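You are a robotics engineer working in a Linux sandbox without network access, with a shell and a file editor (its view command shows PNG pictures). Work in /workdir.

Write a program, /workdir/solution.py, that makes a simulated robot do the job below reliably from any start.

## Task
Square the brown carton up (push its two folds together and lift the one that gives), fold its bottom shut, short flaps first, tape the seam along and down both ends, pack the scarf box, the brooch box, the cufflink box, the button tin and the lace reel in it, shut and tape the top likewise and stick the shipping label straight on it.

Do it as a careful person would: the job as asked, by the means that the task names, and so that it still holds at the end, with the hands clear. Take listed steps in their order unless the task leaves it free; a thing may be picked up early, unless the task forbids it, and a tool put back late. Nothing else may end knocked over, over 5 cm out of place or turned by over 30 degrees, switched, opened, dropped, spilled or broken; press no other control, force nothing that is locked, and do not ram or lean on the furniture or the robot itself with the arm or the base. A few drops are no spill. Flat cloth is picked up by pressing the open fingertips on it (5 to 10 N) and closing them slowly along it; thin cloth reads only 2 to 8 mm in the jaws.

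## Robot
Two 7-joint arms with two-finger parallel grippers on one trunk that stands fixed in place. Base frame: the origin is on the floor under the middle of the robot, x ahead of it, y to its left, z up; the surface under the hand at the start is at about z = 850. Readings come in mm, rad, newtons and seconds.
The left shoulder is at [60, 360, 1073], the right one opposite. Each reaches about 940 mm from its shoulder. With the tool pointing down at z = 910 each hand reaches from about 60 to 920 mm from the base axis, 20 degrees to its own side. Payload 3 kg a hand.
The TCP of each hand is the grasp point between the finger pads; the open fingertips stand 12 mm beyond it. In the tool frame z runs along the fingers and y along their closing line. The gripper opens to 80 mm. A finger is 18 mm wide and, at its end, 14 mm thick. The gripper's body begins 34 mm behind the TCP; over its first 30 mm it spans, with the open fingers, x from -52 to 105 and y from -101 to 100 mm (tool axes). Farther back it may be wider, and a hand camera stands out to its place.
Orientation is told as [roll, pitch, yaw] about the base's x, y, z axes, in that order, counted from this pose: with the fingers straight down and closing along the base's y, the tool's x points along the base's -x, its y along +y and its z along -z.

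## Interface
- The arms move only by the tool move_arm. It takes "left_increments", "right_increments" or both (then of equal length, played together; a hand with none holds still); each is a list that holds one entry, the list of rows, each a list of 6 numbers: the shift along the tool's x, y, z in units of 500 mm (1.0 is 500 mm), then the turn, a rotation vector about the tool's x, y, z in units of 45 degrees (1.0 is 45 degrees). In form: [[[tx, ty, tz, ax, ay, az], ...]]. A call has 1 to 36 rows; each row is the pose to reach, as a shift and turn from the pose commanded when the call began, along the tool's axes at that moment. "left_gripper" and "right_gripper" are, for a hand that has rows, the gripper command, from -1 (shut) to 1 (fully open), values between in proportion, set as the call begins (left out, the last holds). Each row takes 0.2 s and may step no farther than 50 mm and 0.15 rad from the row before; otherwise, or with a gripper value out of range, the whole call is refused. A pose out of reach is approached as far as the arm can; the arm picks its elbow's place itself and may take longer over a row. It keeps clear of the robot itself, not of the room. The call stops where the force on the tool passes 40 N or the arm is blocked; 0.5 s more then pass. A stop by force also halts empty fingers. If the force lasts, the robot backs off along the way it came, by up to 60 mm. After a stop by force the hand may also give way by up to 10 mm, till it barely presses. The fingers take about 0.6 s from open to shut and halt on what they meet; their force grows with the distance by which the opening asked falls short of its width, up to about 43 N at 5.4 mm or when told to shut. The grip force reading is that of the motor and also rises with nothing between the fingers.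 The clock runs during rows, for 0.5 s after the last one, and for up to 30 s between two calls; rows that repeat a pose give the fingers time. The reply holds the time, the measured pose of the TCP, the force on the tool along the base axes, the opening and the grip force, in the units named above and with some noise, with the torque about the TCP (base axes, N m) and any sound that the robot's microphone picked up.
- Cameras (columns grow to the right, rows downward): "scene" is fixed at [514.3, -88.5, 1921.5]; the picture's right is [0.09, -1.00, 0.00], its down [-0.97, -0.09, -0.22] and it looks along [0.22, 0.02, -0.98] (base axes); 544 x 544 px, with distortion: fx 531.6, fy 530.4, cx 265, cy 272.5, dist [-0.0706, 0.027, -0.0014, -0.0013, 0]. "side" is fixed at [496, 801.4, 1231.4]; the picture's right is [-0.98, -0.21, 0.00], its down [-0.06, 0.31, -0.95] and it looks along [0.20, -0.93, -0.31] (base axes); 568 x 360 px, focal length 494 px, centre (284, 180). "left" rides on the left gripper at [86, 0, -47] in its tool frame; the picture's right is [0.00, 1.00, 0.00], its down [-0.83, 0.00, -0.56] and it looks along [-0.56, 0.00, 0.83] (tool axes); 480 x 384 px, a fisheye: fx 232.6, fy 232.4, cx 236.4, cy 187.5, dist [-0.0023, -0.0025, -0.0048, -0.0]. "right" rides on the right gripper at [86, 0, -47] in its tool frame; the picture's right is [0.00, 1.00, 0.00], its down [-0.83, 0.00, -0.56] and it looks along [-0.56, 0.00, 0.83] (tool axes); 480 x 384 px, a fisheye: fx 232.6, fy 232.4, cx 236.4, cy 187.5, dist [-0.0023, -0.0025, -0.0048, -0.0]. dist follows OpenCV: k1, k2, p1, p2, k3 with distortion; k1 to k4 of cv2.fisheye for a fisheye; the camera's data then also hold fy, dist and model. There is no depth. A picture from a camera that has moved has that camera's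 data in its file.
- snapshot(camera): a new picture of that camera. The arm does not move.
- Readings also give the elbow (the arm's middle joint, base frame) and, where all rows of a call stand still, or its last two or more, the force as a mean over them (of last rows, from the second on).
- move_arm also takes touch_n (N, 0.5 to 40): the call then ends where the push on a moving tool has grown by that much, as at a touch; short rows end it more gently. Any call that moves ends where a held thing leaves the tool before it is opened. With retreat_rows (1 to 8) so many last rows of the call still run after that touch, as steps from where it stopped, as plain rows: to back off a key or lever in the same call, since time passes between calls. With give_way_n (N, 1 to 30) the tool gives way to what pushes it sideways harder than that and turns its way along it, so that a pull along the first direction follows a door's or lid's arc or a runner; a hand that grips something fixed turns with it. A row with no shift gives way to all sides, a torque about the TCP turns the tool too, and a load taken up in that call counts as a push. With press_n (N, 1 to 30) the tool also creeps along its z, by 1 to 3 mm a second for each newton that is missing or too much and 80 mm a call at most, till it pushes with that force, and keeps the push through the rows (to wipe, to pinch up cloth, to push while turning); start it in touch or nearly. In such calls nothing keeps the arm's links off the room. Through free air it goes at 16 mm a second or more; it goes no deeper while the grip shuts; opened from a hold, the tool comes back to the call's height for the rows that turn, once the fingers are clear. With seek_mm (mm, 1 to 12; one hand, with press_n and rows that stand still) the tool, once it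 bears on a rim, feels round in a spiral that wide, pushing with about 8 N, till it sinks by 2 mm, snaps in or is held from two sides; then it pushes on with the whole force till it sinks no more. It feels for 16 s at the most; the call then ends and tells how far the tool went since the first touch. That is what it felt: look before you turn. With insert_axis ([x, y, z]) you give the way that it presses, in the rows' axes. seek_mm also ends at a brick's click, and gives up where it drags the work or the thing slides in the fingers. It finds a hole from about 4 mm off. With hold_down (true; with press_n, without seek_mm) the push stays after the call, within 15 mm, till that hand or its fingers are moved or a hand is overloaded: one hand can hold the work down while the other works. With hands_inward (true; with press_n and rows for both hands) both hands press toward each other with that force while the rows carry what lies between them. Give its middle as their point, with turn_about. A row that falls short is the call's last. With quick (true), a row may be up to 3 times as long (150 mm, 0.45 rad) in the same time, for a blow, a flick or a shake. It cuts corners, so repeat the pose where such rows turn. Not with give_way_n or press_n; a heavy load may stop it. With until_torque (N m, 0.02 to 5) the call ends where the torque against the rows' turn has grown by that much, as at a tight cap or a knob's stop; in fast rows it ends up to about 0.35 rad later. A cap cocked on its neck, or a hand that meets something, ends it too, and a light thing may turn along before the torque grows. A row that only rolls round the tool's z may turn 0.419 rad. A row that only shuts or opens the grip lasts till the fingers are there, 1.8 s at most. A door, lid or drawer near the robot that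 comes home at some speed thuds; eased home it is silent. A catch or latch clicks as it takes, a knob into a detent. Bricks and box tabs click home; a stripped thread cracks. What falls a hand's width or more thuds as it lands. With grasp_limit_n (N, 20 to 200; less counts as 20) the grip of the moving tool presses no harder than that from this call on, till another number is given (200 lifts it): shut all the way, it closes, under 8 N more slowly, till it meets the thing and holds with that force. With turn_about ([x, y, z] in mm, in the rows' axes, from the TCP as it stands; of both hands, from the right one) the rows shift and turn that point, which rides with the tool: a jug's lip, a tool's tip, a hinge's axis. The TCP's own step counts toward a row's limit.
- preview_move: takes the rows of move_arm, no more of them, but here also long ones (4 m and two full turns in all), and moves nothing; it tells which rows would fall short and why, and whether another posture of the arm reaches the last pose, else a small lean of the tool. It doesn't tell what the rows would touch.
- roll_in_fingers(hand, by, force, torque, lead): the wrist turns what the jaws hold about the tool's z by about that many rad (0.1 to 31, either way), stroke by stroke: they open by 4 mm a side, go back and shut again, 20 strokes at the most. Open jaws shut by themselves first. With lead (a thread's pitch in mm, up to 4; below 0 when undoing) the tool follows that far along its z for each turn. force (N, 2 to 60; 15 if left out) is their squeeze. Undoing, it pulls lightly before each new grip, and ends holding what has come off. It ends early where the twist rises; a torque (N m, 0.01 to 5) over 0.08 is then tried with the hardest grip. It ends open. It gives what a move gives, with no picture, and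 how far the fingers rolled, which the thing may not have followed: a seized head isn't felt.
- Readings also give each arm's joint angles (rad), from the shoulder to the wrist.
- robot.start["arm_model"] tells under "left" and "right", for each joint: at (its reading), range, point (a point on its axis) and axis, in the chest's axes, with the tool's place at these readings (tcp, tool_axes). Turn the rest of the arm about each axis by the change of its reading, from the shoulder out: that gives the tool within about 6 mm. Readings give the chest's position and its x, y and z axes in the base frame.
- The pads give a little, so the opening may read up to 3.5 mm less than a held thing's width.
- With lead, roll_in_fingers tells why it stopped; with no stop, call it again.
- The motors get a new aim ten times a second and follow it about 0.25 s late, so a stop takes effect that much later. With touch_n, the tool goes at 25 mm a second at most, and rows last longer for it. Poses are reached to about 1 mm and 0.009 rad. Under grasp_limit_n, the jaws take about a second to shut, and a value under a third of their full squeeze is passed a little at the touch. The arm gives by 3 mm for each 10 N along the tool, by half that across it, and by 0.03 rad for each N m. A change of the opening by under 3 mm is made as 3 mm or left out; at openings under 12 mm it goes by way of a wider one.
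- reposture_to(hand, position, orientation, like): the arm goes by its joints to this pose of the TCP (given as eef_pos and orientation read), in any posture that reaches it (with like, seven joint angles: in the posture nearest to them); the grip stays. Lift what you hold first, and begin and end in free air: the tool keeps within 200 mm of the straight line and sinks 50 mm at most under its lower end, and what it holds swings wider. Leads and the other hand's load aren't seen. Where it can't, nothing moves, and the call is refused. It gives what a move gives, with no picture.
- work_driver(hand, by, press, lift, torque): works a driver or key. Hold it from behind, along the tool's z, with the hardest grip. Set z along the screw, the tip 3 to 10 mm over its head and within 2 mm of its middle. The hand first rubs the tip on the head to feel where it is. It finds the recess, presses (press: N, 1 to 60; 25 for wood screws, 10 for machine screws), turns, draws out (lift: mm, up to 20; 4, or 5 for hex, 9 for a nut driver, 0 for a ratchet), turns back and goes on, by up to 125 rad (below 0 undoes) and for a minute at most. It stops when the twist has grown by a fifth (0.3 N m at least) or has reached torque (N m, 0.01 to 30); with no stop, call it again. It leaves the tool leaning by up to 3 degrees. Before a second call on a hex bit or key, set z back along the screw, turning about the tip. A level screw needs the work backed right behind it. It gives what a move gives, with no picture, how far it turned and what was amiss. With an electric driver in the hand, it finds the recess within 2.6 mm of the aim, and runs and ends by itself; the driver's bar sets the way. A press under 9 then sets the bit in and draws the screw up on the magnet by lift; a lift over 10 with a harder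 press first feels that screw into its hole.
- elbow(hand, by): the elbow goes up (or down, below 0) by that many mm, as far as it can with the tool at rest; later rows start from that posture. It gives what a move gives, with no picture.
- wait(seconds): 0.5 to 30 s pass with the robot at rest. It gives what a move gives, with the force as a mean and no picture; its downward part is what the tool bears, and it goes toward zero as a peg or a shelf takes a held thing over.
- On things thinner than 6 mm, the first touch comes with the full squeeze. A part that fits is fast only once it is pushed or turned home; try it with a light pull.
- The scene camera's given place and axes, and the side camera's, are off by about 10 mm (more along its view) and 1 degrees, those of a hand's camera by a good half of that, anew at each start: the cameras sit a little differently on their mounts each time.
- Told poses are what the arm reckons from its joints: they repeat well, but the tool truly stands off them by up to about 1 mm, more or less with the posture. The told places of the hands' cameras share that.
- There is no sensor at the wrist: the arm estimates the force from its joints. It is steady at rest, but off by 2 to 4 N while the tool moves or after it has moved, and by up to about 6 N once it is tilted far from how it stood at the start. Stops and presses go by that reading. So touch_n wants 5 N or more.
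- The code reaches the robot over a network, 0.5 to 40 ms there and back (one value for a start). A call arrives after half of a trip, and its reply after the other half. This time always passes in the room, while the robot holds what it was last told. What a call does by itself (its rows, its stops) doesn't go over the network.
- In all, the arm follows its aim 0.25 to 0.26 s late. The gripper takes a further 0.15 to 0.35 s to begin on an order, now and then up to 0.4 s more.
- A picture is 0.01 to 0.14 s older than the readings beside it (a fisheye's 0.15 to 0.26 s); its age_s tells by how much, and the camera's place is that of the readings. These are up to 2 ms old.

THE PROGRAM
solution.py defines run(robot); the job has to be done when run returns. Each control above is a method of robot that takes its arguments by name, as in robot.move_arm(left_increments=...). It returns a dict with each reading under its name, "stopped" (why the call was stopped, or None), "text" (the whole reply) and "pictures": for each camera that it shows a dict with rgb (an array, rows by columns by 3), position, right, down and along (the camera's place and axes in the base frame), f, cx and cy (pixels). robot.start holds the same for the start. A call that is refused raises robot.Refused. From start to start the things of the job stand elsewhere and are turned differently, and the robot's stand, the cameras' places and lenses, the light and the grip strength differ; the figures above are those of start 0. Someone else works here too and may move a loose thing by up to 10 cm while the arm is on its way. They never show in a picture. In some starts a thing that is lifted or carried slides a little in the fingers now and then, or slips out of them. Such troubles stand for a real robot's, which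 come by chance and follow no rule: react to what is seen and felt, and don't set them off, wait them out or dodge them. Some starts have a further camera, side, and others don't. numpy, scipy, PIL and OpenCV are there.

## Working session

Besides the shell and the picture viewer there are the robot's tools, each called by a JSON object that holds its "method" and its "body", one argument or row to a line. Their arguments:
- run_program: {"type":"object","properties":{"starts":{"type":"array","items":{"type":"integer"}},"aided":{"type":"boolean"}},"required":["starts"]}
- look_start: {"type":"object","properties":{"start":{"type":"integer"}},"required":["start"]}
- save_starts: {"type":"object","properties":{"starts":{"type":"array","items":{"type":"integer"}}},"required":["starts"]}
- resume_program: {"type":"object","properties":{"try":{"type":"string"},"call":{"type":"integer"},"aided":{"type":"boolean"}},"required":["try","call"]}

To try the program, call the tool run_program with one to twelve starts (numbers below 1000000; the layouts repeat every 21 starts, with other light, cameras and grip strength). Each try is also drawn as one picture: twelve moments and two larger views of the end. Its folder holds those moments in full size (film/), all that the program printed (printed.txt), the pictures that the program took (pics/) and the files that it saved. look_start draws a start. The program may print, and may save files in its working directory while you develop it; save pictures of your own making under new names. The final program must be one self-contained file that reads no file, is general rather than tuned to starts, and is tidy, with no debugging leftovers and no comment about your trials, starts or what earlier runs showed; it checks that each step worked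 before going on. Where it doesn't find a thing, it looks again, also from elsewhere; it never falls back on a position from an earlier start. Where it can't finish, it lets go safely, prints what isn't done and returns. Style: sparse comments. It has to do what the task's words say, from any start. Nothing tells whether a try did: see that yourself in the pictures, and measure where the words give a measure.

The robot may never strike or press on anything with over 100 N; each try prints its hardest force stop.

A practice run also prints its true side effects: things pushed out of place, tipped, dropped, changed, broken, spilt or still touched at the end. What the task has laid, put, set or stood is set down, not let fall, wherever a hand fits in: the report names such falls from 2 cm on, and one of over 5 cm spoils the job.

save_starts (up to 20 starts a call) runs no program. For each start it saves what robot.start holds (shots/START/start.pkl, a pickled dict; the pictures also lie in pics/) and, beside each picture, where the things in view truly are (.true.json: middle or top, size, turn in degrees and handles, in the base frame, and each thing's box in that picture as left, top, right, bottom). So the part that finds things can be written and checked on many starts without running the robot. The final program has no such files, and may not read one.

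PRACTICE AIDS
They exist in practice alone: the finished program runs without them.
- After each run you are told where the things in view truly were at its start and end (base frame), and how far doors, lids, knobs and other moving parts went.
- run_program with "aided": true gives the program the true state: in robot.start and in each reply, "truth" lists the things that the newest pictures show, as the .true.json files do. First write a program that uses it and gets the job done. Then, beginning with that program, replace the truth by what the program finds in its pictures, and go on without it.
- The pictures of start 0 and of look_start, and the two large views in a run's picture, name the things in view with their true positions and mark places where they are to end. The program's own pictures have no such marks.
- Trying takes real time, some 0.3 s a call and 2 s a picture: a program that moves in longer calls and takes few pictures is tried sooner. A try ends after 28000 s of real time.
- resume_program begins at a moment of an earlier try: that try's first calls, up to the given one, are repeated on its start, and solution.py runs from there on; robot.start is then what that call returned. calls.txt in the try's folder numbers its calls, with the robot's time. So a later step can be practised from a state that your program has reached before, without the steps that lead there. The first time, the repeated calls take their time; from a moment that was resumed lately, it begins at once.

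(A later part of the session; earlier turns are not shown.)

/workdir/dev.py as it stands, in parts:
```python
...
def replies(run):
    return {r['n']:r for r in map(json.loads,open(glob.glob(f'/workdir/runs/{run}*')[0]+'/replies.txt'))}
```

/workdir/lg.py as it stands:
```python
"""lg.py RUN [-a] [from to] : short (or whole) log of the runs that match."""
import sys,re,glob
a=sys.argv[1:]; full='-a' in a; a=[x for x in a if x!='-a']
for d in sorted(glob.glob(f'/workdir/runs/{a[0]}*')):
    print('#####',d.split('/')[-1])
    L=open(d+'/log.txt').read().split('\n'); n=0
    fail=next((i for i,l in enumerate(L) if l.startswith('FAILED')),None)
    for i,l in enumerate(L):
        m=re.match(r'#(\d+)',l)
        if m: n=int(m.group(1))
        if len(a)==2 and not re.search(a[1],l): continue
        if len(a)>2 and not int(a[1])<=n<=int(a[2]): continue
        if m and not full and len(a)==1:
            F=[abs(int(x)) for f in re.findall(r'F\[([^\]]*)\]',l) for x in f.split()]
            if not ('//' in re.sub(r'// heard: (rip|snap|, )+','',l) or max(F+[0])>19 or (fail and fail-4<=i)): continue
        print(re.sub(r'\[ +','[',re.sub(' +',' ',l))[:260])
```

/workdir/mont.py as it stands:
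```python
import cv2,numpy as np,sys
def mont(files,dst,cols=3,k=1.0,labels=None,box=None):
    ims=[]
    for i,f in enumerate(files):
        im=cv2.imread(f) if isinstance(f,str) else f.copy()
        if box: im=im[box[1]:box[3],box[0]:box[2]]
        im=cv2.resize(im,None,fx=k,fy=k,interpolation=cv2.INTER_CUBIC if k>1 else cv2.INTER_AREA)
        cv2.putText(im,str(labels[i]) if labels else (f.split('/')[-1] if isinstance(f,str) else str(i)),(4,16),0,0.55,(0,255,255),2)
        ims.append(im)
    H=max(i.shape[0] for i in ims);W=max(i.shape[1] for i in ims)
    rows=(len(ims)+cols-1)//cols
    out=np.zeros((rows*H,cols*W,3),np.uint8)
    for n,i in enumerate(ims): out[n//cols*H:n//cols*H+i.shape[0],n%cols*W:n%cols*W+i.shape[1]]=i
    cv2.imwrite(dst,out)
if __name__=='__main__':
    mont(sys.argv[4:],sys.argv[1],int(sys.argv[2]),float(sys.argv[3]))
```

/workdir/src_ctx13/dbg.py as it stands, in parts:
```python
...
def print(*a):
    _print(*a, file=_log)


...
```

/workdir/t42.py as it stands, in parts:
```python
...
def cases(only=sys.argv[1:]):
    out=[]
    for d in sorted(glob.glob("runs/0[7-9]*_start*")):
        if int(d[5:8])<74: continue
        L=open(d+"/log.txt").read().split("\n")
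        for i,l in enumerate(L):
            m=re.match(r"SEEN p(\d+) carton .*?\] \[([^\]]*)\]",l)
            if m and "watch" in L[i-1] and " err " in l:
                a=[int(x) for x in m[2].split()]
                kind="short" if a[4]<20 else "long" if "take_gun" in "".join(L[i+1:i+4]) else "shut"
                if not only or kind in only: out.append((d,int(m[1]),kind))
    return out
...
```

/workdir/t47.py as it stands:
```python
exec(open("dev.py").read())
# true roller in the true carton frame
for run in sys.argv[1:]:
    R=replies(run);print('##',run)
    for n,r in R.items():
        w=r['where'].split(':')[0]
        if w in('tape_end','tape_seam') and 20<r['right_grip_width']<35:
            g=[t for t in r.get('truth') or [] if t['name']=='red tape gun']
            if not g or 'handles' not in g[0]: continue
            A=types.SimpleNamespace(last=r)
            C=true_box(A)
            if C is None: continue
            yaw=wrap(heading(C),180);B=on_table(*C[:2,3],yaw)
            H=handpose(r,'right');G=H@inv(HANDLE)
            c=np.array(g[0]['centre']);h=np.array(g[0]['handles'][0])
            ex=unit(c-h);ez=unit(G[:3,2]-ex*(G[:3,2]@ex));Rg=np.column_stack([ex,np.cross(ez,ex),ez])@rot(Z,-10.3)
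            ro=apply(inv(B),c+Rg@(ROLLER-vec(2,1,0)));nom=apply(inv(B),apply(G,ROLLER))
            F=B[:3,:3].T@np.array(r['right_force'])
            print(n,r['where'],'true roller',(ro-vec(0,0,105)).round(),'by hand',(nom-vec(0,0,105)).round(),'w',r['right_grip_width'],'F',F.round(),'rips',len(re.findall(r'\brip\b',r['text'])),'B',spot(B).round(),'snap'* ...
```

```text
truly, at the start (base frame, mm): scarf box middle [885.0, 260.0, 872.0], turned -90.0 degrees; brown carton inside top [675.0, 5.0, 928.0], turned -90.0 degrees; brooch box middle [800.0, 308.0, 871.0], turned -90.0 degrees; cufflink box middle [800.0, 212.0, 873.0], turned -90.0 degrees; button tin middle [717.0, 308.0, 873.0], turned -90.0 degrees; lace reel middle [717.0, 212.0, 873.0], turned -90.0 degrees; shipping label middle [884.0, -332.0, 925.0], turned -90.0 degrees; brown carton back bottom flap middle [631.0, -145.0, 861.0], turned to 0.0 degrees (shut 90.0, open 0.0); brown carton right bottom flap middle [635.0, -180.0, 854.0], turned to -0.0 degrees (shut 90.0, open 0.0); brown carton back wall middle [720.0, -145.0, 861.0], turned to 178.0 degrees (shut 90.0, open 0.0); brown carton right wall middle [720.0, -180.0, 854.0], turned to 2.0 degrees (shut 90.0, open 0.0); brown carton front bottom flap middle [631.0, 5.0, 852.0], turned to 0.0 degrees (shut 90.0, open 0.0); brown carton back top flap middle [809.0, -145.0, 861.0], turned to 0.0 degrees (shut 90.0, open 0.0); brown carton right top flap middle [805.0, -180.0, 854.0], turned to -0.0 degrees (shut 90.0, open 0.0); brown carton left bottom flap middle [635.0, 40.0, 858.0], turned to 0.0 degrees (shut 90.0, open 0.0); brown carton left wall middle [720.0, 40.0, 858.0], turned to 2.0 degrees (shut 90.0, open 0.0)
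truly, at the end (base frame, mm): brown carton middle [658.0, -117.0, 902.0], turned 170.0 degrees; scarf box middle [666.0, -60.0, 868.0], turned -101.0 degrees; brown carton inside top [672.0, -42.0, 858.0], turned 170.0 degrees; brooch box middle [664.0, -88.0, 895.0], turned -100.0 degrees; cufflink box middle [670.0, -31.0, 897.0], turned -100.0 degrees; button tin middle [664.0, -87.0, 923.0], turned -50.0 degrees; lace reel middle [675.0, -33.0, 927.0], turned -61.0 degrees; shipping label middle [662.0, -67.0, 955.0], turned -101.0 degrees; brown carton front top flap middle [665.0, -80.0, 953.0], turned to 90.2 degrees (shut 90.0, open 0.0); brown carton right top flap middle [598.0, -28.0, 949.0], turned to 89.9 degrees (shut 90.0, open 0.0); brown carton back top flap middle [677.0, -3.0, 953.0], turned to 90.2 degrees (shut 90.0, open 0.0); brown carton left top flap middle [743.0, -55.0, 949.0], turned to 89.9 degrees (shut 90.0, open 0.0); brown carton right wall middle [561.0, -21.0, 903.0], turned to 89.2 degrees (shut 90.0, open 0.0); brown carton back wall middle [684.0, 34.0, 903.0], turned to 90.8 degrees (shut 90.0, open 0.0); brown carton front bottom flap middle [665.0, -79.0, 852.0], turned to 89.8 degrees (shut 90.0, open 0.0); brown carton left wall middle [781.0, -61.0, 903.0], turned to 89.2 degrees (shut 90.0, open 0.0)
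truly, parts that move: brown carton back bottom flap turns from 90 (shut) to 0 (open) degrees: 0 at the start, -67.8 to 90.3 on the way, 89.8 at the end; brown carton right bottom flap turns from 90 (shut) to 0 (open) degrees: -0 at the start, -0 to 121.4 on the way, 89.7 at the end; brown carton back wall turns from 90 (shut) to 0 (open) degrees: 178 at the start, 45 to 178 on the way, 90.8 at the end; brown carton right wall turns from 90 (shut) to 0 (open) degrees: 2 at the start, 2 to 135 on the way, 89.2 at the end; brown carton front bottom flap turns from 90 (shut) to 0 (open) degrees: 0 at the start, -67.6 to 90.3 on the way, 89.8 at the end; brown carton back top flap turns from 90 (shut) to 0 (open) degrees: 0 at the start, -82.8 to 90.3 on the way, 90.2 at the end; brown carton right top flap turns from 90 (shut) to 0 (open) degrees: -0 at the start, -0 to 117.3 on the way, 89.9 at the end; brown carton left bottom flap turns from 90 (shut) to 0 (open) degrees: 0 at the start, -0.3 to 114.1 on the way, 89.7 at the end

start 51: the program ran to its end; ended at 546 s after 267 calls; force stops 0; side effects: pc tin on the floor; picture: runs/080_start51/film.png
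truly, at the start (base frame, mm): brown carton middle [711.0, -20.0, 852.0], turned -101.0 degrees; scarf box middle [885.0, 260.0, 872.0], turned -90.0 degrees; brown carton inside top [667.0, -12.0, 928.0], turned -101.0 degrees; brooch box middle [800.0, 308.0, 871.0], turned -90.0 degrees; cufflink box middle [800.0, 212.0, 873.0], turned -90.0 degrees; button tin middle [717.0, 308.0, 873.0], turned -90.0 degrees; lace reel middle [717.0, 212.0, 873.0], turned -90.0 degrees; shipping label middle [902.0, -324.0, 925.0], turned -95.0 degrees; brown carton back bottom flap middle [595.0, -150.0, 861.0], turned to 0.0 degrees (shut 90.0, open 0.0); brown carton right bottom flap middle [592.0, -185.0, 854.0], turned to -0.0 degrees (shut 90.0, open 0.0); brown carton front bottom flap middle [624.0, -3.0, 852.0], turned to 0.0 degrees (shut 90.0, open 0.0); brown carton back wall middle [682.0, -167.0, 861.0], turned to 178.0 degrees (shut 90.0, open 0.0); brown carton left bottom flap middle [634.0, 31.0, 858.0], turned to 0.0 degrees (shut 90.0, open 0.0); brown carton left wall middle [718.0, 14.0, 858.0], turned to 2.0 degrees (shut 90.0, open 0.0); brown carton back top flap middle [769.0, -184.0, 861.0], turned to 0.0 degrees (shut 90.0, open 0.0); brown carton front top flap middle [798.0, -37.0, 852.0], turned to 0.0 degrees (shut 90.0, open 0.0)
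truly, at the end (base frame, mm): brown carton middle [642.0, -108.0, 902.0], turned 157.0 degrees; scarf box middle [665.0, -52.0, 868.0], turned -113.0 degrees; brown carton inside top [672.0, -37.0, 858.0], turned 157.0 degrees; brooch box middle [656.0, -80.0, 895.0], turned -113.0 degrees; cufflink box middle [677.0, -27.0, 897.0], turned -112.0 degrees; button tin middle [228.0, 115.0, 25.0], turned -68.0 degrees; lace reel middle [719.0, 212.0, 873.0], turned -90.0 degrees; shipping label middle [902.0, -324.0, 925.0], turned -95.0 degrees; brown carton front top flap middle [630.0, -135.0, 977.0], turned to -50.7 degrees (shut 90.0, open 0.0); brown carton right top flap middle [568.0, 6.0, 987.0], turned to 0.2 degrees (shut 90.0, open 0.0); brown carton back top flap middle [711.0, 57.0, 982.0], turned to -41.1 degrees (shut 90.0, open 0.0); brown carton right wall middle [568.0, 7.0, 903.0], turned to 89.6 degrees (shut 90.0, open 0.0); brown carton left top flap middle [774.0, -81.0, 987.0], turned to -0.3 degrees (shut 90.0, open 0.0); brown carton back wall middle [701.0, 34.0, 903.0], turned to 90.4 degrees (shut 90.0, open 0.0); red tape gun middle [751.0, -444.0, 879.0], turned 0.0 degrees; brown carton front bottom flap middle [657.0, -73.0, 852.0], turned to 89.9 degrees (shut 90.0, open 0.0)
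truly, parts that move: brown carton back bottom flap turns from 90 (shut) to 0 (open) degrees: 0 at the start, -67.9 to 90.3 on the way, 89.9 at the end; brown carton right bottom flap turns from 90 (shut) to 0 (open) degrees: -0 at the start, -0 to 121.1 on the way, 89.7 at the end; brown carton front bottom flap turns from 90 (shut) to 0 (open) degrees: 0 at the start, -67.9 to 90.3 on the way, 89.9 at the end; brown carton back wall turns from 90 (shut) to 0 (open) degrees: 178 at the start, 45 to 178 on the way, 90.4 at the end; brown carton left bottom flap turns from 90 (shut) to 0 (open) degrees: 0 at the start, -0.3 to 112 on the way, 89.7 at the end; brown carton left wall turns from 90 (shut) to 0 (open) degrees: 2 at the start, 2 to 135 on the way, 89.7 at the end; brown carton back top flap turns from 90 (shut) to 0 (open) degrees: 0 at the start, -82.3 to 3 on the way, -41.1 at the end; brown carton front top flap turns from 90 (shut) to 0 (open) degrees: 0 at the start, -105 to 3.3 on the way, -50.7 at the end

start 53: the program ran to its end; ended at 884 s after 439 calls; force stops 0; side effects: none; picture: runs/080_start53/film.png
truly, at the start (base frame, mm): brown carton middle [730.0, -5.0, 852.0], turned -97.0 degrees; scarf box middle [708.0, 193.0, 872.0], turned 163.0 degrees; brown carton inside top [686.0, 0.0, 928.0], turned -97.0 degrees; brooch box middle [778.0, 261.0, 871.0], turned 163.0 degrees; cufflink box middle [687.0, 288.0, 873.0], turned 163.0 degrees; button tin middle [803.0, 340.0, 873.0], turned 163.0 degrees; lace reel middle [711.0, 368.0, 873.0], turned 163.0 degrees; shipping label middle [904.0, -316.0, 925.0], turned -90.0 degrees; brown carton back bottom flap middle [624.0, -143.0, 861.0], turned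 to 0.0 degrees (shut 90.0, open 0.0); brown carton back wall middle [712.0, -154.0, 861.0], turned to 178.0 degrees (shut 90.0, open 0.0); brown carton front bottom flap middle [642.0, 6.0, 852.0], turned to 0.0 degrees (shut 90.0, open 0.0); brown carton left bottom flap middle [650.0, 40.0, 858.0], turned to 0.0 degrees (shut 90.0, open 0.0); brown carton back top flap middle [800.0, -165.0, 861.0], turned to 0.0 degrees (shut 90.0, open 0.0); order board middle [733.0, 274.0, 854.0], turned 163.0 degrees; skein middle [680.0, 560.0, 867.0], turned 110.0 degrees; brown carton left wall middle [734.0, 30.0, 858.0], turned to 2.0 degrees (shut 90.0, open 0.0)
truly, at the end (base frame, mm): brown carton middle [661.0, -115.0, 902.0], turned 170.0 degrees; scarf box middle [672.0, -53.0, 868.0], turned -100.0 degrees; brown carton inside top [674.0, -40.0, 858.0], turned 170.0 degrees; brooch box middle [666.0, -85.0, 895.0], turned 170.0 degrees; cufflink box middle [675.0, -28.0, 897.0], turned 171.0 degrees; button tin middle [667.0, -83.0, 923.0], turned -177.0 degrees; lace reel middle [676.0, -27.0, 927.0], turned -167.0 degrees; shipping label middle [665.0, -67.0, 955.0], turned -100.0 degrees; brown carton front top flap middle [667.0, -78.0, 953.0], turned to 90.2 degrees (shut 90.0, open 0.0); brown carton right top flap middle [601.0, -27.0, 949.0], turned to 89.9 degrees (shut 90.0, open 0.0); brown carton back top flap middle [680.0, -2.0, 953.0], turned to 90.2 degrees (shut 90.0, open 0.0); brown carton left top flap middle [746.0, -53.0, 949.0], turned to 89.9 degrees (shut 90.0, open 0.0); brown carton right wall middle [563.0, -20.0, 903.0], turned to 89.6 degrees (shut 90.0, open 0.0); brown carton back wall middle [686.0, 36.0, 903.0], turned to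 90.4 degrees (shut 90.0, open 0.0); brown carton front bottom flap middle [667.0, -78.0, 852.0], turned to 89.9 degrees (shut 90.0, open 0.0); brown carton left wall middle [784.0, -59.0, 903.0], turned to 89.6 degrees (shut 90.0, open 0.0)
truly, parts that move: brown carton back bottom flap turns from 90 (shut) to 0 (open) degrees: 0 at the start, -67.6 to 90.3 on the way, 89.9 at the end; brown carton back wall turns from 90 (shut) to 0 (open) degrees: 178 at the start, 45 to 178 on the way, 90.4 at the end; brown carton front bottom flap turns from 90 (shut) to 0 (open) degrees: 0 at the start, -67.7 to 90.3 on the way, 89.9 at the end; brown carton left bottom flap turns from 90 (shut) to 0 (open) degrees: 0 at the start, -0.3 to 116.5 on the way, 89.7 at the end; brown carton back top flap turns from 90 (shut) to 0 (open) degrees: 0 at the start, -80.7 to 90.3 on the way, 90.2 at the end; brown carton left wall turns from 90 (shut) to 0 (open) degrees: 2 at the start, 2 to 135 on the way, 89.6 at the end; brown carton left top flap turns from 90 (shut) to 0 (open) degrees: 0 at the start, 0 to 120.1 on the way, 89.9 at the end; brown carton front top flap turns from 90 (shut) to 0 (open) degrees: 0 at the start, -104.9 to 90.3 on the way, 90.2 at the end

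start 54: the program ran to its end; ended at 875 s after 432 calls; force stops 0; side effects: none; picture: runs/080_start54/film.png
truly, at the start (base frame, mm): brown carton middle [721.0, -29.0, 852.0], turned -92.0 degrees; scarf box middle [840.0, 250.0, 872.0], turned -87.0 degrees; brown carton inside top [676.0, -27.0, 928.0], turned -92.0 degrees; brooch box middle [752.0, 293.0, 871.0], turned -87.0 degrees; cufflink box middle [758.0, 197.0, 873.0], turned -87.0 degrees; button tin middle [669.0, 288.0, 873.0], turned -87.0 degrees; lace reel middle [675.0, 193.0, 873.0], turned -87.0 degrees; shipping label middle [944.0, -378.0, 925.0], turned -90.0 degrees; brown carton back bottom flap middle [626.0, -175.0, 861.0], turned to 0.0 degrees (shut 90.0, open 0.0); brown carton back wall middle [714.0, -179.0, 861.0], turned to 178.0 degrees (shut 90.0, open 0.0); brown carton front bottom flap middle [632.0, -25.0, 852.0], turned to 0.0 degrees (shut 90.0, open 0.0); brown carton left bottom flap middle [637.0, 10.0, 858.0], turned to 0.0 degrees (shut 90.0, open 0.0); brown carton back top flap middle [803.0, -182.0, 861.0], turned to 0.0 degrees (shut 90.0, open 0.0); brown carton left wall middle [722.0, 6.0, 858.0], turned to 2.0 degrees (shut 90.0, open 0.0); brown carton front top flap middle [809.0, -33.0, 852.0], turned to 0.0 degrees (shut 90.0, open 0.0); brown carton left top flap middle [807.0, 3.0, 858.0], turned to 0.0 degrees (shut 90.0, open 0.0)
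truly, at the end (base frame, mm): brown carton middle [677.0, -115.0, 902.0], turned 170.0 degrees; scarf box middle [689.0, -59.0, 868.0], turned -100.0 degrees; brown carton inside top [691.0, -39.0, 858.0], turned 170.0 degrees; brooch box middle [684.0, -88.0, 895.0], turned -100.0 degrees; cufflink box middle [694.0, -33.0, 897.0], turned -10.0 degrees; button tin middle [685.0, -88.0, 923.0], turned -47.0 degrees; lace reel middle [696.0, -34.0, 927.0], turned -57.0 degrees; shipping label middle [681.0, -66.0, 955.0], turned -100.0 degrees; brown carton front top flap middle [684.0, -78.0, 953.0], turned to 90.2 degrees (shut 90.0, open 0.0); brown carton right top flap middle [617.0, -26.0, 949.0], turned to 89.9 degrees (shut 90.0, open 0.0); brown carton back top flap middle [696.0, -1.0, 953.0], turned to 90.2 degrees (shut 90.0, open 0.0); brown carton left top flap middle [762.0, -53.0, 949.0], turned to 89.9 degrees (shut 90.0, open 0.0); brown carton right wall middle [580.0, -19.0, 903.0], turned to 89.2 degrees (shut 90.0, open 0.0); brown carton back wall middle [703.0, 37.0, 903.0], turned to 90.8 degrees (shut 90.0, open 0.0); brown carton front bottom flap middle [684.0, -77.0, 852.0], turned to 89.8 degrees (shut 90.0, open 0.0); brown carton left wall middle [800.0, -59.0, 903.0], turned to 89.2 degrees (shut 90.0, open 0.0)
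truly, parts that move: brown carton back bottom flap turns from 90 (shut) to 0 (open) degrees: 0 at the start, -67.3 to 90.3 on the way, 89.8 at the end; brown carton back wall turns from 90 (shut) to 0 (open) degrees: 178 at the start, 45 to 178 on the way, 90.8 at the end; brown carton front bottom flap turns from 90 (shut) to 0 (open) degrees: 0 at the start, -67.2 to 90.3 on the way, 89.8 at the end; brown carton left bottom flap turns from 90 (shut) to 0 (open) degrees: 0 at the start, -1.1 to 109 on the way, 89.7 at the end; brown carton back top flap turns from 90 (shut) to 0 (open) degrees: 0 at the start, -82 to 90.3 on the way, 90.2 at the end; brown carton left wall turns from 90 (shut) to 0 (open) degrees: 2 at the start, 2 to 135 on the way, 89.2 at the end; brown carton front top flap turns from 90 (shut) to 0 (open) degrees: 0 at the start, -104.7 to 90.3 on the way, 90.2 at the end; brown carton left top flap turns from 90 (shut) to 0 (open) degrees: 0 at the start, 0 to 121 on the way, 89.9 at the end

start 55: the program ran to its end; ended at 846 s after 418 calls; force stops 0; side effects: none; picture: runs/080_start55/film.png
truly, at the start (base frame, mm): brown carton middle [667.0, 2.0, 852.0], turned -81.0 degrees; scarf box middle [645.0, 241.0, 872.0], turned 100.0 degrees; brown carton inside top [623.0, -5.0, 928.0], turned -81.0 degrees; brooch box middle [736.0, 208.0, 871.0], turned 100.0 degrees; cufflink box middle [720.0, 302.0, 873.0], turned 100.0 degrees; button tin middle [818.0, 222.0, 873.0], turned 100.0 degrees; lace reel middle [802.0, 316.0, 873.0], turned 100.0 degrees; shipping label middle [897.0, -321.0, 925.0], turned -92.0 degrees; brown carton back bottom flap middle [604.0, -160.0, 861.0], turned to 0.0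 degrees (shut 90.0, open 0.0); brown carton right bottom flap middle [614.0, -194.0, 854.0], turned to -0.0 degrees (shut 90.0, open 0.0); brown carton back wall middle [692.0, -146.0, 861.0], turned to 178.0 degrees (shut 90.0, open 0.0); brown carton right wall middle [698.0, -180.0, 854.0], turned to 2.0 degrees (shut 90.0, open 0.0); brown carton back top flap middle [780.0, -131.0, 861.0], turned to 0.0 degrees (shut 90.0, open 0.0); brown carton front bottom flap middle [580.0, -12.0, 852.0], turned to 0.0 degrees (shut 90.0, open 0.0); brown carton left bottom flap middle [578.0, 23.0, 858.0], turned to 0.0 degrees (shut 90.0, open 0.0); brown carton left wall middle [662.0, 37.0, 858.0], turned to 2.0 degrees (shut 90.0, open 0.0)
truly, at the end (base frame, mm): brown carton middle [657.0, -116.0, 902.0], turned 169.0 degrees; scarf box middle [669.0, -55.0, 868.0], turned 80.0 degrees; brown carton inside top [671.0, -40.0, 858.0], turned 169.0 degrees; brooch box middle [664.0, -84.0, 895.0], turned 80.0 degrees; cufflink box middle [675.0, -27.0, 897.0], turned 170.0 degrees; button tin middle [665.0, -84.0, 923.0], turned 100.0 degrees; lace reel middle [675.0, -27.0, 927.0], turned 130.0 degrees; shipping label middle [664.0, -65.0, 955.0], turned -100.0 degrees; brown carton front top flap middle [664.0, -78.0, 953.0], turned to 90.2 degrees (shut 90.0, open 0.0); brown carton right top flap middle [598.0, -26.0, 949.0], turned to 89.9 degrees (shut 90.0, open 0.0); brown carton back top flap middle [676.0, -2.0, 953.0], turned to 90.2 degrees (shut 90.0, open 0.0); brown carton left top flap middle [742.0, -54.0, 949.0], turned to 89.9 degrees (shut 90.0, open 0.0); brown carton right wall middle [560.0, -20.0, 903.0], turned to 89.2 degrees (shut 90.0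, open 0.0); brown carton back wall middle [683.0, 36.0, 903.0], turned to 90.8 degrees (shut 90.0, open 0.0); brown carton front bottom flap middle [664.0, -78.0, 852.0], turned to 89.9 degrees (shut 90.0, open 0.0); brown carton left wall middle [780.0, -60.0, 903.0], turned to 89.2 degrees (shut 90.0, open 0.0)
truly, parts that move: brown carton back bottom flap turns from 90 (shut) to 0 (open) degrees: 0 at the start, -67.9 to 90.3 on the way, 89.9 at the end; brown carton right bottom flap turns from 90 (shut) to 0 (open) degrees: -0 at the start, -0 to 119.9 on the way, 89.7 at the end; brown carton back wall turns from 90 (shut) to 0 (open) degrees: 178 at the start, 45 to 178 on the way, 90.8 at the end; brown carton right wall turns from 90 (shut) to 0 (open) degrees: 2 at the start, 2 to 135 on the way, 89.2 at the end; brown carton back top flap turns from 90 (shut) to 0 (open) degrees: 0 at the start, -79 to 90.3 on the way, 90.2 at the end; brown carton front bottom flap turns from 90 (shut) to 0 (open) degrees: 0 at the start, -67.7 to 90.3 on the way, 89.9 at the end; brown carton left bottom flap turns from 90 (shut) to 0 (open) degrees: 0 at the start, -0.3 to 111.9 on the way, 89.7 at the end; brown carton left wall turns from 90 (shut) to 0 (open) degrees: 2 at the start, 2 to 135 on the way, 89.2 at the end

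start 57: the program ran to its end; ended at 880 s after 429 calls; force stops 0; side effects: none; picture: runs/080_start57/film.png
truly, at the start (base frame, mm): brown carton middle [746.0, 73.0, 852.0], turned -109.0 degrees; scarf box middle [885.0, 310.0, 872.0], turned -90.0 degrees; brown carton inside top [704.0, 88.0, 928.0], turned -109.0 degrees; brooch box middle [800.0, 358.0, 871.0], turned -90.0 degrees; cufflink box middle [800.0, 262.0, 873.0], turned -90.0 degrees; button tin middle [717.0, 358.0, 873.0], turned -90.0 degrees; lace reel middle [717.0, 262.0, 873.0], turned -90.0 degrees; shipping label middle [894.0, -269.0, 925.0], turned -98.0 degrees; brown carton right bottom flap middle [605.0, -74.0, 854.0], turned to -0.0 degrees (shut 90.0, open 0.0); brown carton back wall middle [697.0, -69.0, 861.0], turned to 178.0 degrees (shut 90.0, open 0.0); brown carton back bottom flap middle [613.0, -39.0, 861.0], turned to 0.0 degrees (shut 90.0, open 0.0); brown carton back top flap middle [780.0, -98.0, 861.0], turned to 0.0 degrees (shut 90.0, open 0.0); brown carton left bottom flap middle [677.0, 134.0, 858.0], turned to 0.0 degrees (shut 90.0, open 0.0); order board middle [800.0, 310.0, 854.0], turned -90.0 degrees; brown carton front bottom flap middle [662.0, 102.0, 852.0], turned to 0.0 degrees (shut 90.0, open 0.0); skein middle [680.0, 610.0, 867.0], turned 110.0 degrees
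truly, at the end (base frame, mm): brown carton middle [662.0, -117.0, 902.0], turned 170.0 degrees; scarf box middle [669.0, -58.0, 868.0], turned -100.0 degrees; brown carton inside top [676.0, -42.0, 858.0], turned 170.0 degrees; brooch box middle [668.0, -86.0, 895.0], turned -99.0 degrees; cufflink box middle [677.0, -27.0, 897.0], turned -9.0 degrees; button tin middle [667.0, -85.0, 923.0], turned -50.0 degrees; lace reel middle [677.0, -28.0, 927.0], turned -59.0 degrees; shipping label middle [671.0, -68.0, 955.0], turned -99.0 degrees; brown carton front top flap middle [669.0, -80.0, 953.0], turned to 90.2 degrees (shut 90.0, open 0.0); brown carton right top flap middle [602.0, -29.0, 949.0], turned to 89.9 degrees (shut 90.0, open 0.0); brown carton back top flap middle [681.0, -3.0, 953.0], turned to 90.2 degrees (shut 90.0, open 0.0); brown carton left top flap middle [747.0, -54.0, 949.0], turned to 89.9 degrees (shut 90.0, open 0.0); brown carton right wall middle [565.0, -22.0, 903.0], turned to 89.3 degrees (shut 90.0, open 0.0); brown carton back wall middle [687.0, 34.0, 903.0], turned to 90.7 degrees (shut 90.0, open 0.0); brown carton front bottom flap middle [669.0, -80.0, 852.0], turned to 89.9 degrees (shut 90.0, open 0.0); brown carton left wall middle [785.0, -60.0, 903.0], turned to 89.3 degrees (shut 90.0, open 0.0)
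truly, parts that move: brown carton right bottom flap turns from 90 (shut) to 0 (open) degrees: -0 at the start, -0 to 121.2 on the way, 89.7 at the end; brown carton back wall turns from 90 (shut) to 0 (open) degrees: 178 at the start, 45 to 178 on the way, 90.7 at the end; brown carton back bottom flap turns from 90 (shut) to 0 (open) degrees: 0 at the start, -68.3 to 90.3 on the way, 89.9 at the end; brown carton back top flap turns from 90 (shut) to 0 (open) degrees: 0 at the start, -83.1 to 90.3 on the way, 90.2 at the end; brown carton left bottom flap turns from 90 (shut) to 0 (open) degrees: 0 at the start, -0.3 to 115.6 on the way, 89.7 at the end; brown carton front bottom flap turns from 90 (shut) to 0 (open) degrees: 0 at the start, -68 to 90.3 on the way, 89.9 at the end; brown carton left wall turns from 90 (shut) to 0 (open) degrees: 2 at the start, 2 to 135 on the way, 89.3 at the end; brown carton left top flap turns from 90 (shut) to 0 (open) degrees: 0 at the start, 0 to 119.8 on the way, 89.9 at the end
```

```bash
cd /workdir; python3 lg.py 080_start45 -a 118 150 | cut -c1-230; python3 t47.py 080_start45 | cut -c1-170
```

```text
##### 080_start45
#119 247s take_gun:987 reposture_to |l [588 -63 1046] F[2 0 11] w47.0 q[-0.5 0.9 1.5 2. -1.7 1.1 1.4] |r [604 -524 1155] F[1 1 1] w79.9 q[-0.1 0.1 -0.2 1.8 -0. 1.4 -0.4] :: W89 t[0 - 4 -] at [675 -78 977] -7
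#120 249s take_gun:990 |l [588 -63 1046] F[2 0 11] w47.0 |r [662 -509 1041] F[1 0 0] w79.9 :: W89 t[0 - - -] at [675 -78 977] -7
SEEN p18 gun [729.8 -508. 7.4] err [1.8 -0.2 0.4] score 0.49 cpu 0.2
#122 251s take_gun:994 |l [587 -63 1046] F[2 0 11] w47.0 |r [683 -529 927] F[1 1 1] w45.1 :: W89 t[0 - - -] at [675 -78 977] -7
#123 252s grip_handle:973 |l [588 -63 1046] F[2 0 11] w47.0 |r [683 -530 902] F[1 1 1] w45.1 :: W89 t[0 - - -] at [675 -78 977] -7
#124 254s grip_handle:973 |l [588 -63 1046] F[2 0 11] w47.0 |r [683 -530 902] F[1 1 1] w21.8 g26 :: W89 t[0 - - -] at [675 -78 977] -7
#125 258s drag_gun:980 |l [588 -63 1046] F[2 1 11] w47.0 |r [621 -463 903] F[1 2 -3] w21.8 :: W89 t[0 - - -] at [675 -78 977] -7
#126 259s drag_gun:981 |l [588 -63 1046] F[2 0 11] w47.0 |r [621 -463 904] F[1 2 0] w44.8 :: W89 t[0 - - -] at [675 -78 977] -7
#127 261s take_gun:998 |l [588 -63 1046] F[2 1 11] w47.0 |r [621 -463 893] F[2 1 1] w44.8 :: W89 t[0 - - -] at [675 -78 977] -7
#128 262s grip_handle:973 |l [587 -63 1046] F[2 0 11] w47.0 |r [620 -464 879] F[-1 0 3] w44.8 :: W89 t[0 - - -] at [675 -78 977] -7
#129 264s grip_handle:973 |l [588 -63 1046] F[2 0 11] w47.0 |r [620 -464 879] F[2 0 2] w21.8 g26 :: W89 t[0 - - -] at [675 -78 977] -7
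#130 265s take_gun:1001 |l [588 -63 1046] F[2 0 11] w47.0 |r [620 -463 908] F[0 0 -4] w21.8 :: W89 t[0 - - -] at [675 -78 977] -7
#131 272s tape_seam:1071 |l [588 -63 1049] F[2 2 7] w47.0 |r [776 -208 1247] F[0 1 2] w0.0 // heard: thud // stopped in row 29 (right hand): the held thing left the tool; the commanded pose is now the measured one :: W89 b[90 90 8
#132 275s take_gun:987 reposture_to |l [587 -64 1049] F[2 1 6] w47.0 q[-0.5 0.9 1.5 2. -1.7 1.1 1.4] |r [540 -459 1155] F[0 1 0] w0.0 q[-0. -0.2 -0.2 2. -0.1 1.3 -0.3] :: W89 b[90 90 87 86] t[0 - 4 -] at [675 -78 977] -6
#133 277s take_gun:990 |l [587 -64 1049] F[4 2 7] w47.0 |r [599 -444 1041] F[0 0 0] w79.9 :: W89 b[90 90 87 86] t[0 - 4 -] at [675 -78 977] -7
SEEN p19 gun [831. -306.7 -39.4] err None score 0.13 cpu 0.2
#135 280s take_gun:990 |l [587 -64 1049] F[2 2 6] w47.0 |r [541 -395 1151] F[1 1 0] w79.9 :: W89 b[90 90 87 86] t[0 - 4 -] at [675 -78 977] -7
SEEN p20 gun [842.8 -267.6 -31.5] err None score 0.13 cpu 0.2
#137 282s take_gun:990 |l [587 -64 1049] F[3 2 7] w47.0 |r [532 -499 1168] F[2 2 0] w79.9 :: W89 b[90 90 87 86] t[0 - 4 -] at [675 -78 977] -7
SEEN p21 gun [844. -253.3 -35.1] err None score 0.15 cpu 0.2
FAILED ['main:1684', 'tape_bottom:1446', 'tape:1613', 'tape:1438', 'with_gun:1011', 'take_gun:990'] the tape gun isn't to be seen
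[-0.5 0.9 1.5 2. -1.7 1.1 1.4] [0. -0.2 -0.3 2. -0.1 1.3 -0.7]
#142 284s let_go:1505 |l [587 -64 1049] F[3 2 7] w47.0 |r [532 -498 1168] F[2 2 0] w79.9 :: W89 b[90 90 87 86] t[0 - 4 -] at [675 -78 977] -7
#143 288s let_go:1508 |l [587 -64 1049] F[3 2 6] w47.0 |r [520 -300 1170] F[2 0 0] w79.9 :: W89 b[90 90 87 86] t[0 - 4 -] at [675 -78 977] -7
#144 290s let_go:1505 |l [587 -65 1052] F[1 1 8] w71.4 :: W89 b[89 89 81 81] t[0 - 2 -] at [675 -77 976] -7
#145 297s let_go:1508 |l [520 249 1168] F[0 -2 1] w72.2 :: W89 b[88 88 52 52] t[-0 - 1 -] at [658 -75 976] -9

## 080_start45
```

```bash
cd /workdir && python3 lg.py 080_start51 -a 232 270 | cut -c1-260; cat src/o_pack.py
```

```text
##### 080_start51
#232 483s put_in:1263 |l [774 233 993] F[3 1 -1] w39.0 :: W90 t[-0 0 -51 -41] at [671 -36 902] 157
#233 487s put_in:1264 |l [674 -36 1075] F[0 0 -1] w38.8 :: W90 t[-0 0 -51 -41] at [671 -36 902] 157
#234 489s put_in:1265 |l [674 -36 956] F[2 -1 -1] w38.8 :: W90 t[-0 0 -51 -41] at [671 -36 902] 157
#235 491s put_in:1266 |l [674 -36 916] F[1 0 0] w38.8 :: W90 t[- - -51 -] at [671 -36 902] 157
#236 492s put_in:1267 |l [674 -36 916] F[1 0 0] w54.0 :: W90 t[- - -51 -] at [671 -36 902] 157
#237 495s put_in:1268 |l [674 -36 1075] F[2 0 -2] w54.0 :: W90 t[-0 0 -51 -41] at [671 -36 902] 157
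SEEN p33 thing cufflink box [675.5 -27.1 69.9] err [1.2 -0.1 1.9] score 0.30 cpu 0.1
#239 500s pick:1240 |l [720 325 949] F[1 -1 -1] w80.0 :: W90 t[-0 0 -51 -] at [671 -36 902] 157
SEEN p34 thing button tin [718.5 307. 0. ] err [1. -0.5 -90. ] score 0.37 cpu 0.1
#241 502s pick:1249 |l [723 310 915] F[1 -2 -1] w72.0 :: W90 t[-0 0 -51 -] at [671 -36 902] 157
#242 504s pick:1250 |l [724 310 879] F[0 0 -2] w72.0 :: W90 t[-0 0 -51 -] at [671 -36 902] 157
SEEN p35 button tin True cpu 0.1
#244 507s pick:1251 |l [723 310 880] F[0 0 -2] w50.8 g19 :: W90 t[-0 0 -51 -] at [671 -36 902] 157
#245 508s put_in:1263 |l [694 339 989] F[1 -2 -3] w50.8 :: W90 t[-0 0 -51 -] at [671 -36 902] 157
#246 510s put_in:1264 |l [640 265 1074] F[2 0 -1] w27.8 // heard: thud, thud // stopped in row 6 (left hand): the held thing left the tool; the commanded pose is now the measured one :: W90 t[-0 0 -51 -] at [671 -36 902] 157
#247 513s pack:1280 |l [641 264 1074] F[1 0 -1] w0.0 :: W90 t[-0 0 -51 -] at [671 -36 902] 157
#248 517s search:1211 |l [623 151 1120] F[1 0 0] w79.8 :: W90 t[-0 0 -51 -41] at [671 -37 902] 157
SEEN p36 thing button tin None err None score 0.00 cpu 0.1
SEEN p36 thing button tin None err None score 0.00 cpu 0.1
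#250 520s search:1218 |l [655 -16 1099] F[2 -2 1] w79.8 // left hand out of reach, approached as far as the arm can: row 7 (row 7: the arm is stretched; short by 16.0 mm and 0.017 rad) :: W90 t[-0 0 -51 -41] at [671 -37 902] 157
#251 522s search:1218 |l [654 -17 1099] F[1 -1 1] w79.8 // left hand out of reach, approached as far as the arm can: row 1 (row 1: the arm is stretched; short by 15.0 mm and 0.017 rad) :: W90 t[-0 0 -50 -41] at [671 -37 902] 157
#252 522s search:1218 |l [654 -17 1099] F[1 -1 1] w79.8 // left hand out of reach, approached as far as the arm can: row 1 (row 1: the arm is stretched; short by 14.0 mm and 0.017 rad) :: W90 t[-0 0 -50 -41] at [671 -37 902] 157
#254 526s search:1211 |l [659 330 1119] F[2 0 0] w79.8 :: W90 t[-0 0 -51 -] at [671 -37 902] 157
SEEN p38 thing button tin None err None score 0.00 cpu 0.1
SEEN p38 thing button tin None err None score 0.00 cpu 0.1
#256 529s search:1211 |l [728 128 1119] F[0 0 -1] w79.8 :: W90 t[-0 0 -51 -41] at [671 -37 902] 157
SEEN p39 thing button tin None err None score 0.00 cpu 0.1
SEEN p39 thing button tin None err None score 0.00 cpu 0.1
#258 532s search:1211 |l [563 459 1119] F[1 0 0] w79.8 :: W90 t[-0 0 -51 -] at [671 -37 902] 157
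SEEN p40 thing button tin None err None score 0.00 cpu 0.1
SEEN p40 thing button tin None err None score 0.00 cpu 0.1
FAILED ['main:1684', 'fill:1458', 'pack:1281'] the button tin isn't to be seen
[-0.7 -0. 0.5 1.9 0. 1.4 0.1] [-0.1 0. 0.4 2.4 1.5 0.6 -0.5]
#263 534s let_go:1502 |r [560 -125 991] F[-2 -3 -1] w3.2 // stopped in row 2 (right hand): the force on the tool changed by as much as was asked; the commanded pose now lies on the row's lin :: W90 t[-0 0 -51 -] at [671 -37 902] 157
#264 535s let_go:1505 |l [563 459 1119] F[1 0 -1] w79.8 :: W90 t[-0 0 -51 -] at [671 -37 902] 157
#265 539s let_go:1508 |l [520 250 1170] F[2 -1 -1] w79.8 :: W90 t[-0 0 -51 -] at [671 -37 902] 157
#266 541s let_go:1505 |r [560 -124 991] F[-2 -2 -1] w28.4 :: W90 t[-0 0 -51 -] at [671 -37 902] 157
#267 546s let_go:1508 |r [520 -300 1170] F[-1 -2 -2] w28.4 :: W90 t[-0 0 -51 -41] at [671 -37 902] 157



# The hand only fits into the carton's middle, so the things are stacked there:
# size, colour, place across the carton, height of what it rests on, lean of the hand, grip off the middle, gap at release.
THINGS = {
    "scarf box": ((110, 50, 28), (68, 134, 125), -14, 3.5, 29.5, 12, 12),
    "brooch box": ((50, 45, 26), (212, 113, 138), -43, 31.5, 31, -4, 4),
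    "cufflink box": ((55, 40, 30), (57, 66, 104), 14, 31.5, 13, 12, 9),
    "button tin": ((52, 52, 30), (212, 166, 54), -43, 57.5, 26, 0, 3),
    "lace reel": ((52, 52, 30), (220, 207, 183), 14, 61.5, 5, 0, 3),
}


def wound(T):
    """How far the left wrist is turned from the middle of its range."""
    return wrap(heading(T) - 120)


def swing(start, goal, count=6):
    """Poses from start to goal whose camera does not pass the end of the wrist's range."""
    yaw = wound(goal) - wound(start)
    unwound = pose(goal[:3, 3], rot(Z, -yaw) @ goal[:3, :3])
    way = [(blend(start, unwound, t), t) for t in np.linspace(0, 1, count + 1)[1:]]
    return [pose(T[:3, 3], rot(Z, yaw * t) @ T[:3, :3]) for T, t in way]


def holding(name):
    """The hand in the frame of a thing, which lies at the middle of its top, x along its length."""
    size, _, _, _, lean, off, _ = THINGS[name]
    return leaning(vec(off, 0, -16 - 3 * (size[0] == size[1])), -X, lean, -1)


def higher(T, by):
    """With its wrist far out, the arm can only rise if it also draws back."""
    return shifted(T, max(0, by) * vec(-np.interp(apply(T, -260 * Z)[0], (660, 800), (0, 0.7)), 0, 1))


def raised(grip, height):
    """Over a grip, and away from the carton."""
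    return higher(shifted(grip, vec(0, 0.4 * max(0, height - 35), min(height, 70))), height - 70)


def posture(A, T):
    """The left arm's joints at a pose, and how far (mm) they miss it."""
    return A.chain["left"].solve(T, (0, 0.6, 0, 1.6, 0, 1.2, math.radians(wound(T) - 50)), 0.1, held=[0])


def in_reach(A, T):
    """The pose, drawn back until the left arm isn't stretched."""
    while posture(A, T)[0][3] < 0.75 and T[0, 3] > 500:
        T = shifted(T, -15 * X)
    return T


def reach_for(A, name, T, walls, others):
    """Of the ways to grip a thing, one that the arm reaches well and that keeps it off the rest. Returns the hand and the thing's width in it."""
    size, chain, options = THINGS[name][0], A.chain["left"], []
    for roll, turn in itertools.product((0, 6, 12, 20), range(0, 360, 20 if size[0] == size[1] else 90 if size[0] < 60 else 180)):
        grip, along, width = T @ pose(R=rot(Z, turn)) @ holding(name), T[:3, :3] @ rot(Z, turn) @ X, size[turn % 180 == 0]
        grip = turned(grip, grip[:3, 3], along, -roll * np.sign(along[1]))
        points = hand_points([raised(grip, h) for h in (0, 35, 70, 110)], width + 20)
        cost = abs(wound(grip) - 100) + 2 * roll**2 + 80 * max(0, 10 - clearance(points, walls)) + 40 * max(0, 3 - clearance(points, others))
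        options.append((cost, len(options), grip, width))
    best = math.inf, None, None
    for cost, _, grip, width in sorted(options):
        if cost < best[0]:
            q, miss = posture(A, grip)
            _, points, axes = chain.forward(q)
            wrist = points[5] + np.outer((-80, -40, 0, 40, 80), axes[5])
            cost += 3000 * max(0, 0.35 - min(*(q - chain.low), *(chain.high - q))) + 30 * max(0, 70 - clearance(wrist, walls))
            if miss < 1 and cost < best[0]:
                best = cost, grip, width
    require(best[1] is not None, f"the {name} is out of reach")
    return best[1:]


def over(A, T):
    """Takes the left hand to a high pose without winding its wrist up."""
    up = higher(A.cmd["left"], TABLE + 225 - A.cmd["left"][2, 3])
    return [in_reach(A, P) for P in (up, *swing(up, T))]


def search(A, room, name):
    """Looks for a thing from several sides. Returns its frame, or None if it lies in the carton."""
    B, size, colour = room.carton, *THINGS[name][:2]
    for target, side in (((680, 130), -20), ((720, 330), 0), ((800, 150), 20), ((620, 480), 20)):
        view = A.look("left", over(A, viewing(vec(*target, TABLE), 360, side, 68)), grip=80)
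        view.blocks += [(B @ F, half) for F, half in carton(RIM_UP, 90, 0, 0, -36, -50)[1]]
        found = [find_thing([view], name, target, 210, base) for base in (0, 7)]
        T, score = next((f for f in found[1:] if f[0] is not None and on_mat(room, f[0])), found[0])
        if score > SURE:
            return T
        if side < 0:
            view = A.look("left", over(A, viewing(apply(B, 50 * Z), 280, heading(B) - 10, 72)))
            if patches([view], colour, 45, size[1] / 2, B[:2, 3], 80)[0][1] > 0.15:
                return None
    raise Failed(f"the {name} isn't to be seen")


def on_mat(room, T):
    return cv2.pointPolygonTest(room.mat[:, :2].astype(np.float32), (float(T[0, 3]), float(T[1, 3])), False) > 0


def stays(view, name, T, base):
    """Whether the thing's edges fit that place about as well as any place near it."""
    here, near = (fit([view], solid(THINGS[name][0], base), spot(T), spread)[2] for spread in ((2, 2), (45, 20)))
    return here > 0.85 * near


def pick(A, room, name, wary):
    """Takes a thing if it still lies where it was last seen. Returns its width in the fingers, or None."""
    walls = [(room.carton @ F, half) for F, half in carton(RIM_UP, 90, 0, 0, -38, -50)[1]]
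    others = [(F @ pose(-THINGS[n][0][2] / 2 * Z), vec(*THINGS[n][0]) / 2) for n, F in room.things.items() if n != name]
    before = room.things[name]
    grip, _ = reach_for(A, name, before, walls, others)
    view = A.look("left", [*over(A, raised(grip, 170)), in_reach(A, raised(grip, 70))], grip=80)
    base = 7 * on_mat(room, before)
    T, score = find_thing([view], name, before[:2, 3], 120, base)
    room.things[name] = T if score > SURE else search(A, room, name)
    if score <= SURE or gap(before, T)[0] > 20:
        return None
    grip, width = reach_for(A, name, T, walls, others)
    if gap(A.cmd["left"], grip)[1] > 0.5:
        A.go("left", over(A, raised(grip, 170)))
    A.go("left", [in_reach(A, raised(grip, 70)), raised(grip, 35)], grip=width + 20)
    between = not A.go("left", grip, step=5, hold=1, touch_n=15) and (not wary or stays(A.look("left"), name, T, base))
    if between and abs(A.grip("left", 0, grasp_limit_n=20) - width + 1) < 4:
        return width
    A.grip("left", width + 25)
    A.go("left", [raised(grip, 35), in_reach(A, raised(grip, 70))])
    return None


def put_in(A, B, name, width):
    """Returns whether the thing is then seen in its place."""
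    size, _, y, base, lean, _, drop = THINGS[name]
    place = B @ pose(vec(0, y, base + size[2] + drop), rot(Z, -90 if lean > 10 else -100)) @ holding(name)
    here, above = A.cmd["left"], shifted(place, (TABLE + 225 - place[2, 3]) * Z)
    A.go("left", [raised(here, 35), in_reach(A, raised(here, 110))])
    A.go("left", over(A, shifted(above, vec(-20, 220, 0))) + [above])
    A.go("left", shifted(place, 40 * Z), step=20)
    A.go("left", place, step=5, touch_n=12)
    A.grip("left", width + 14)
    view = A.look("left", [shifted(A.cmd["left"], 30 * Z), above], step=20)
    return find_thing([view], name, apply(B, y * Y)[:2], 40, base)[1] > 0.1


def pack(A, room, name):
    for attempt in range(10):
        width = pick(A, room, name, attempt < 4)
        if width:
            try:
                placed = put_in(A, room.carton, name, width)
            except Slipped:
                placed = False
                A.go("left", A.cmd["left"], hold=8)
            room.things[name] = None if placed else search(A, room, name)
        if room.things[name] is None:
            del room.things[name]
            return
    raise Failed(f"the {name} can't be carried")
```

```bash
cd /workdir && grep -H "left the tool" runs/07[2-9]*/log.txt runs/08*/log.txt | sed -E 's#runs/##; s#/log.txt##; s/ :: .*//; s/the commanded pose.*//' | cut -c1-220; echo; python3 - <<'E'
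import json,glob
for l in open('/workdir/runs/080_start45/replies.txt'):
    r=json.loads(l)
    if 130<=r['n']<=145: print(r['n'],[ {k:t[k] for k in t if k in('centre','yaw','tilt','foot_top_z')} for t in r.get('truth') or [] if 'gun' in t['name']])
E
cat runs/080_start45/printed.txt | tail -5; python3 mont.py v/a.png 2 1 runs/080_start45/p19_right.png runs/080_start45/p24_scene.png runs/080_start45/p20_right.png runs/080_start45/p22_left.png
```

```text
072_start37:#213 470s pack:1101 |l [658 70 1075] F[1 -1 -1] w1.7 // heard: thud // stopped in row 20 (left hand): the held thing left the tool; 
072_start37:FAILED ['main:1384', 'fill:1225', 'pack:1101', 'go:171', 'move:165'] stopped in row 20 (left hand): the held thing left the tool; 
073_start27:#213 460s put_in:1156 |l [771 235 972] F[-2 -1 0] w0.0 // stopped in row 4 (left hand): the held thing left the tool; 
073_start37:#202 438s put_in:1157 |l [680 289 1075] F[0 0 0] w26.4 // heard: thud // stopped in row 10 (left hand): the held thing left the tool; 
074_start28:#254 526s put_in:1223 |l [800 257 990] F[0 0 0] w32.6 // heard: thud // stopped in row 4 (left hand): the held thing left the tool; 
075_start32:#212 444s put_in:1227 |l [766 292 971] F[1 0 0] w0.0 // stopped in row 4 (left hand): the held thing left the tool; 
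075_start34:#218 461s put_in:1227 |l [734 247 987] F[1 0 2] w27.3 // stopped in row 4 (left hand): the held thing left the tool; 
076_start41:#138 284s tape_seam:1044 |r [581 -495 1032] F[0 2 1] w0.0 // stopped in row 6 (right hand): the held thing left the tool; 
076_start52:#132 268s tape_seam:1044 |l [589 -24 1048] F[2 3 7] w46.1 |r [597 -395 975] F[1 0 0] w0.0 // stopped in row 4 (right hand): the held thing left the tool; 
078_start42:#211 451s put_in:1257 |l [696 239 989] F[-2 0 2] w25.3 // stopped in row 4 (left hand): the held thing left the tool; 
080_start45:#131 272s tape_seam:1071 |l [588 -63 1049] F[2 2 7] w47.0 |r [776 -208 1247] F[0 1 2] w0.0 // heard: thud // stopped in row 29 (right hand): the held thing left the tool; 
080_start51:#246 510s put_in:1264 |l [640 265 1074] F[2 0 -1] w27.8 // heard: thud, thud // stopped in row 6 (left hand): the held thing left the tool; 
080_start53:#132 264s tape_seam:1071 |r [586 -396 1022] F[3 2 3] w0.0 // stopped in row 6 (right hand): the held thing left the tool; 

130 [{'centre': [667.0, -440.0, 908.0], 'yaw': 7.0, 'tilt': 0, 'foot_top_z': [878.0, 937.0]}]
131 []
132 []
133 []
135 []
137 []
142 []
143 []
144 []
145 []
```

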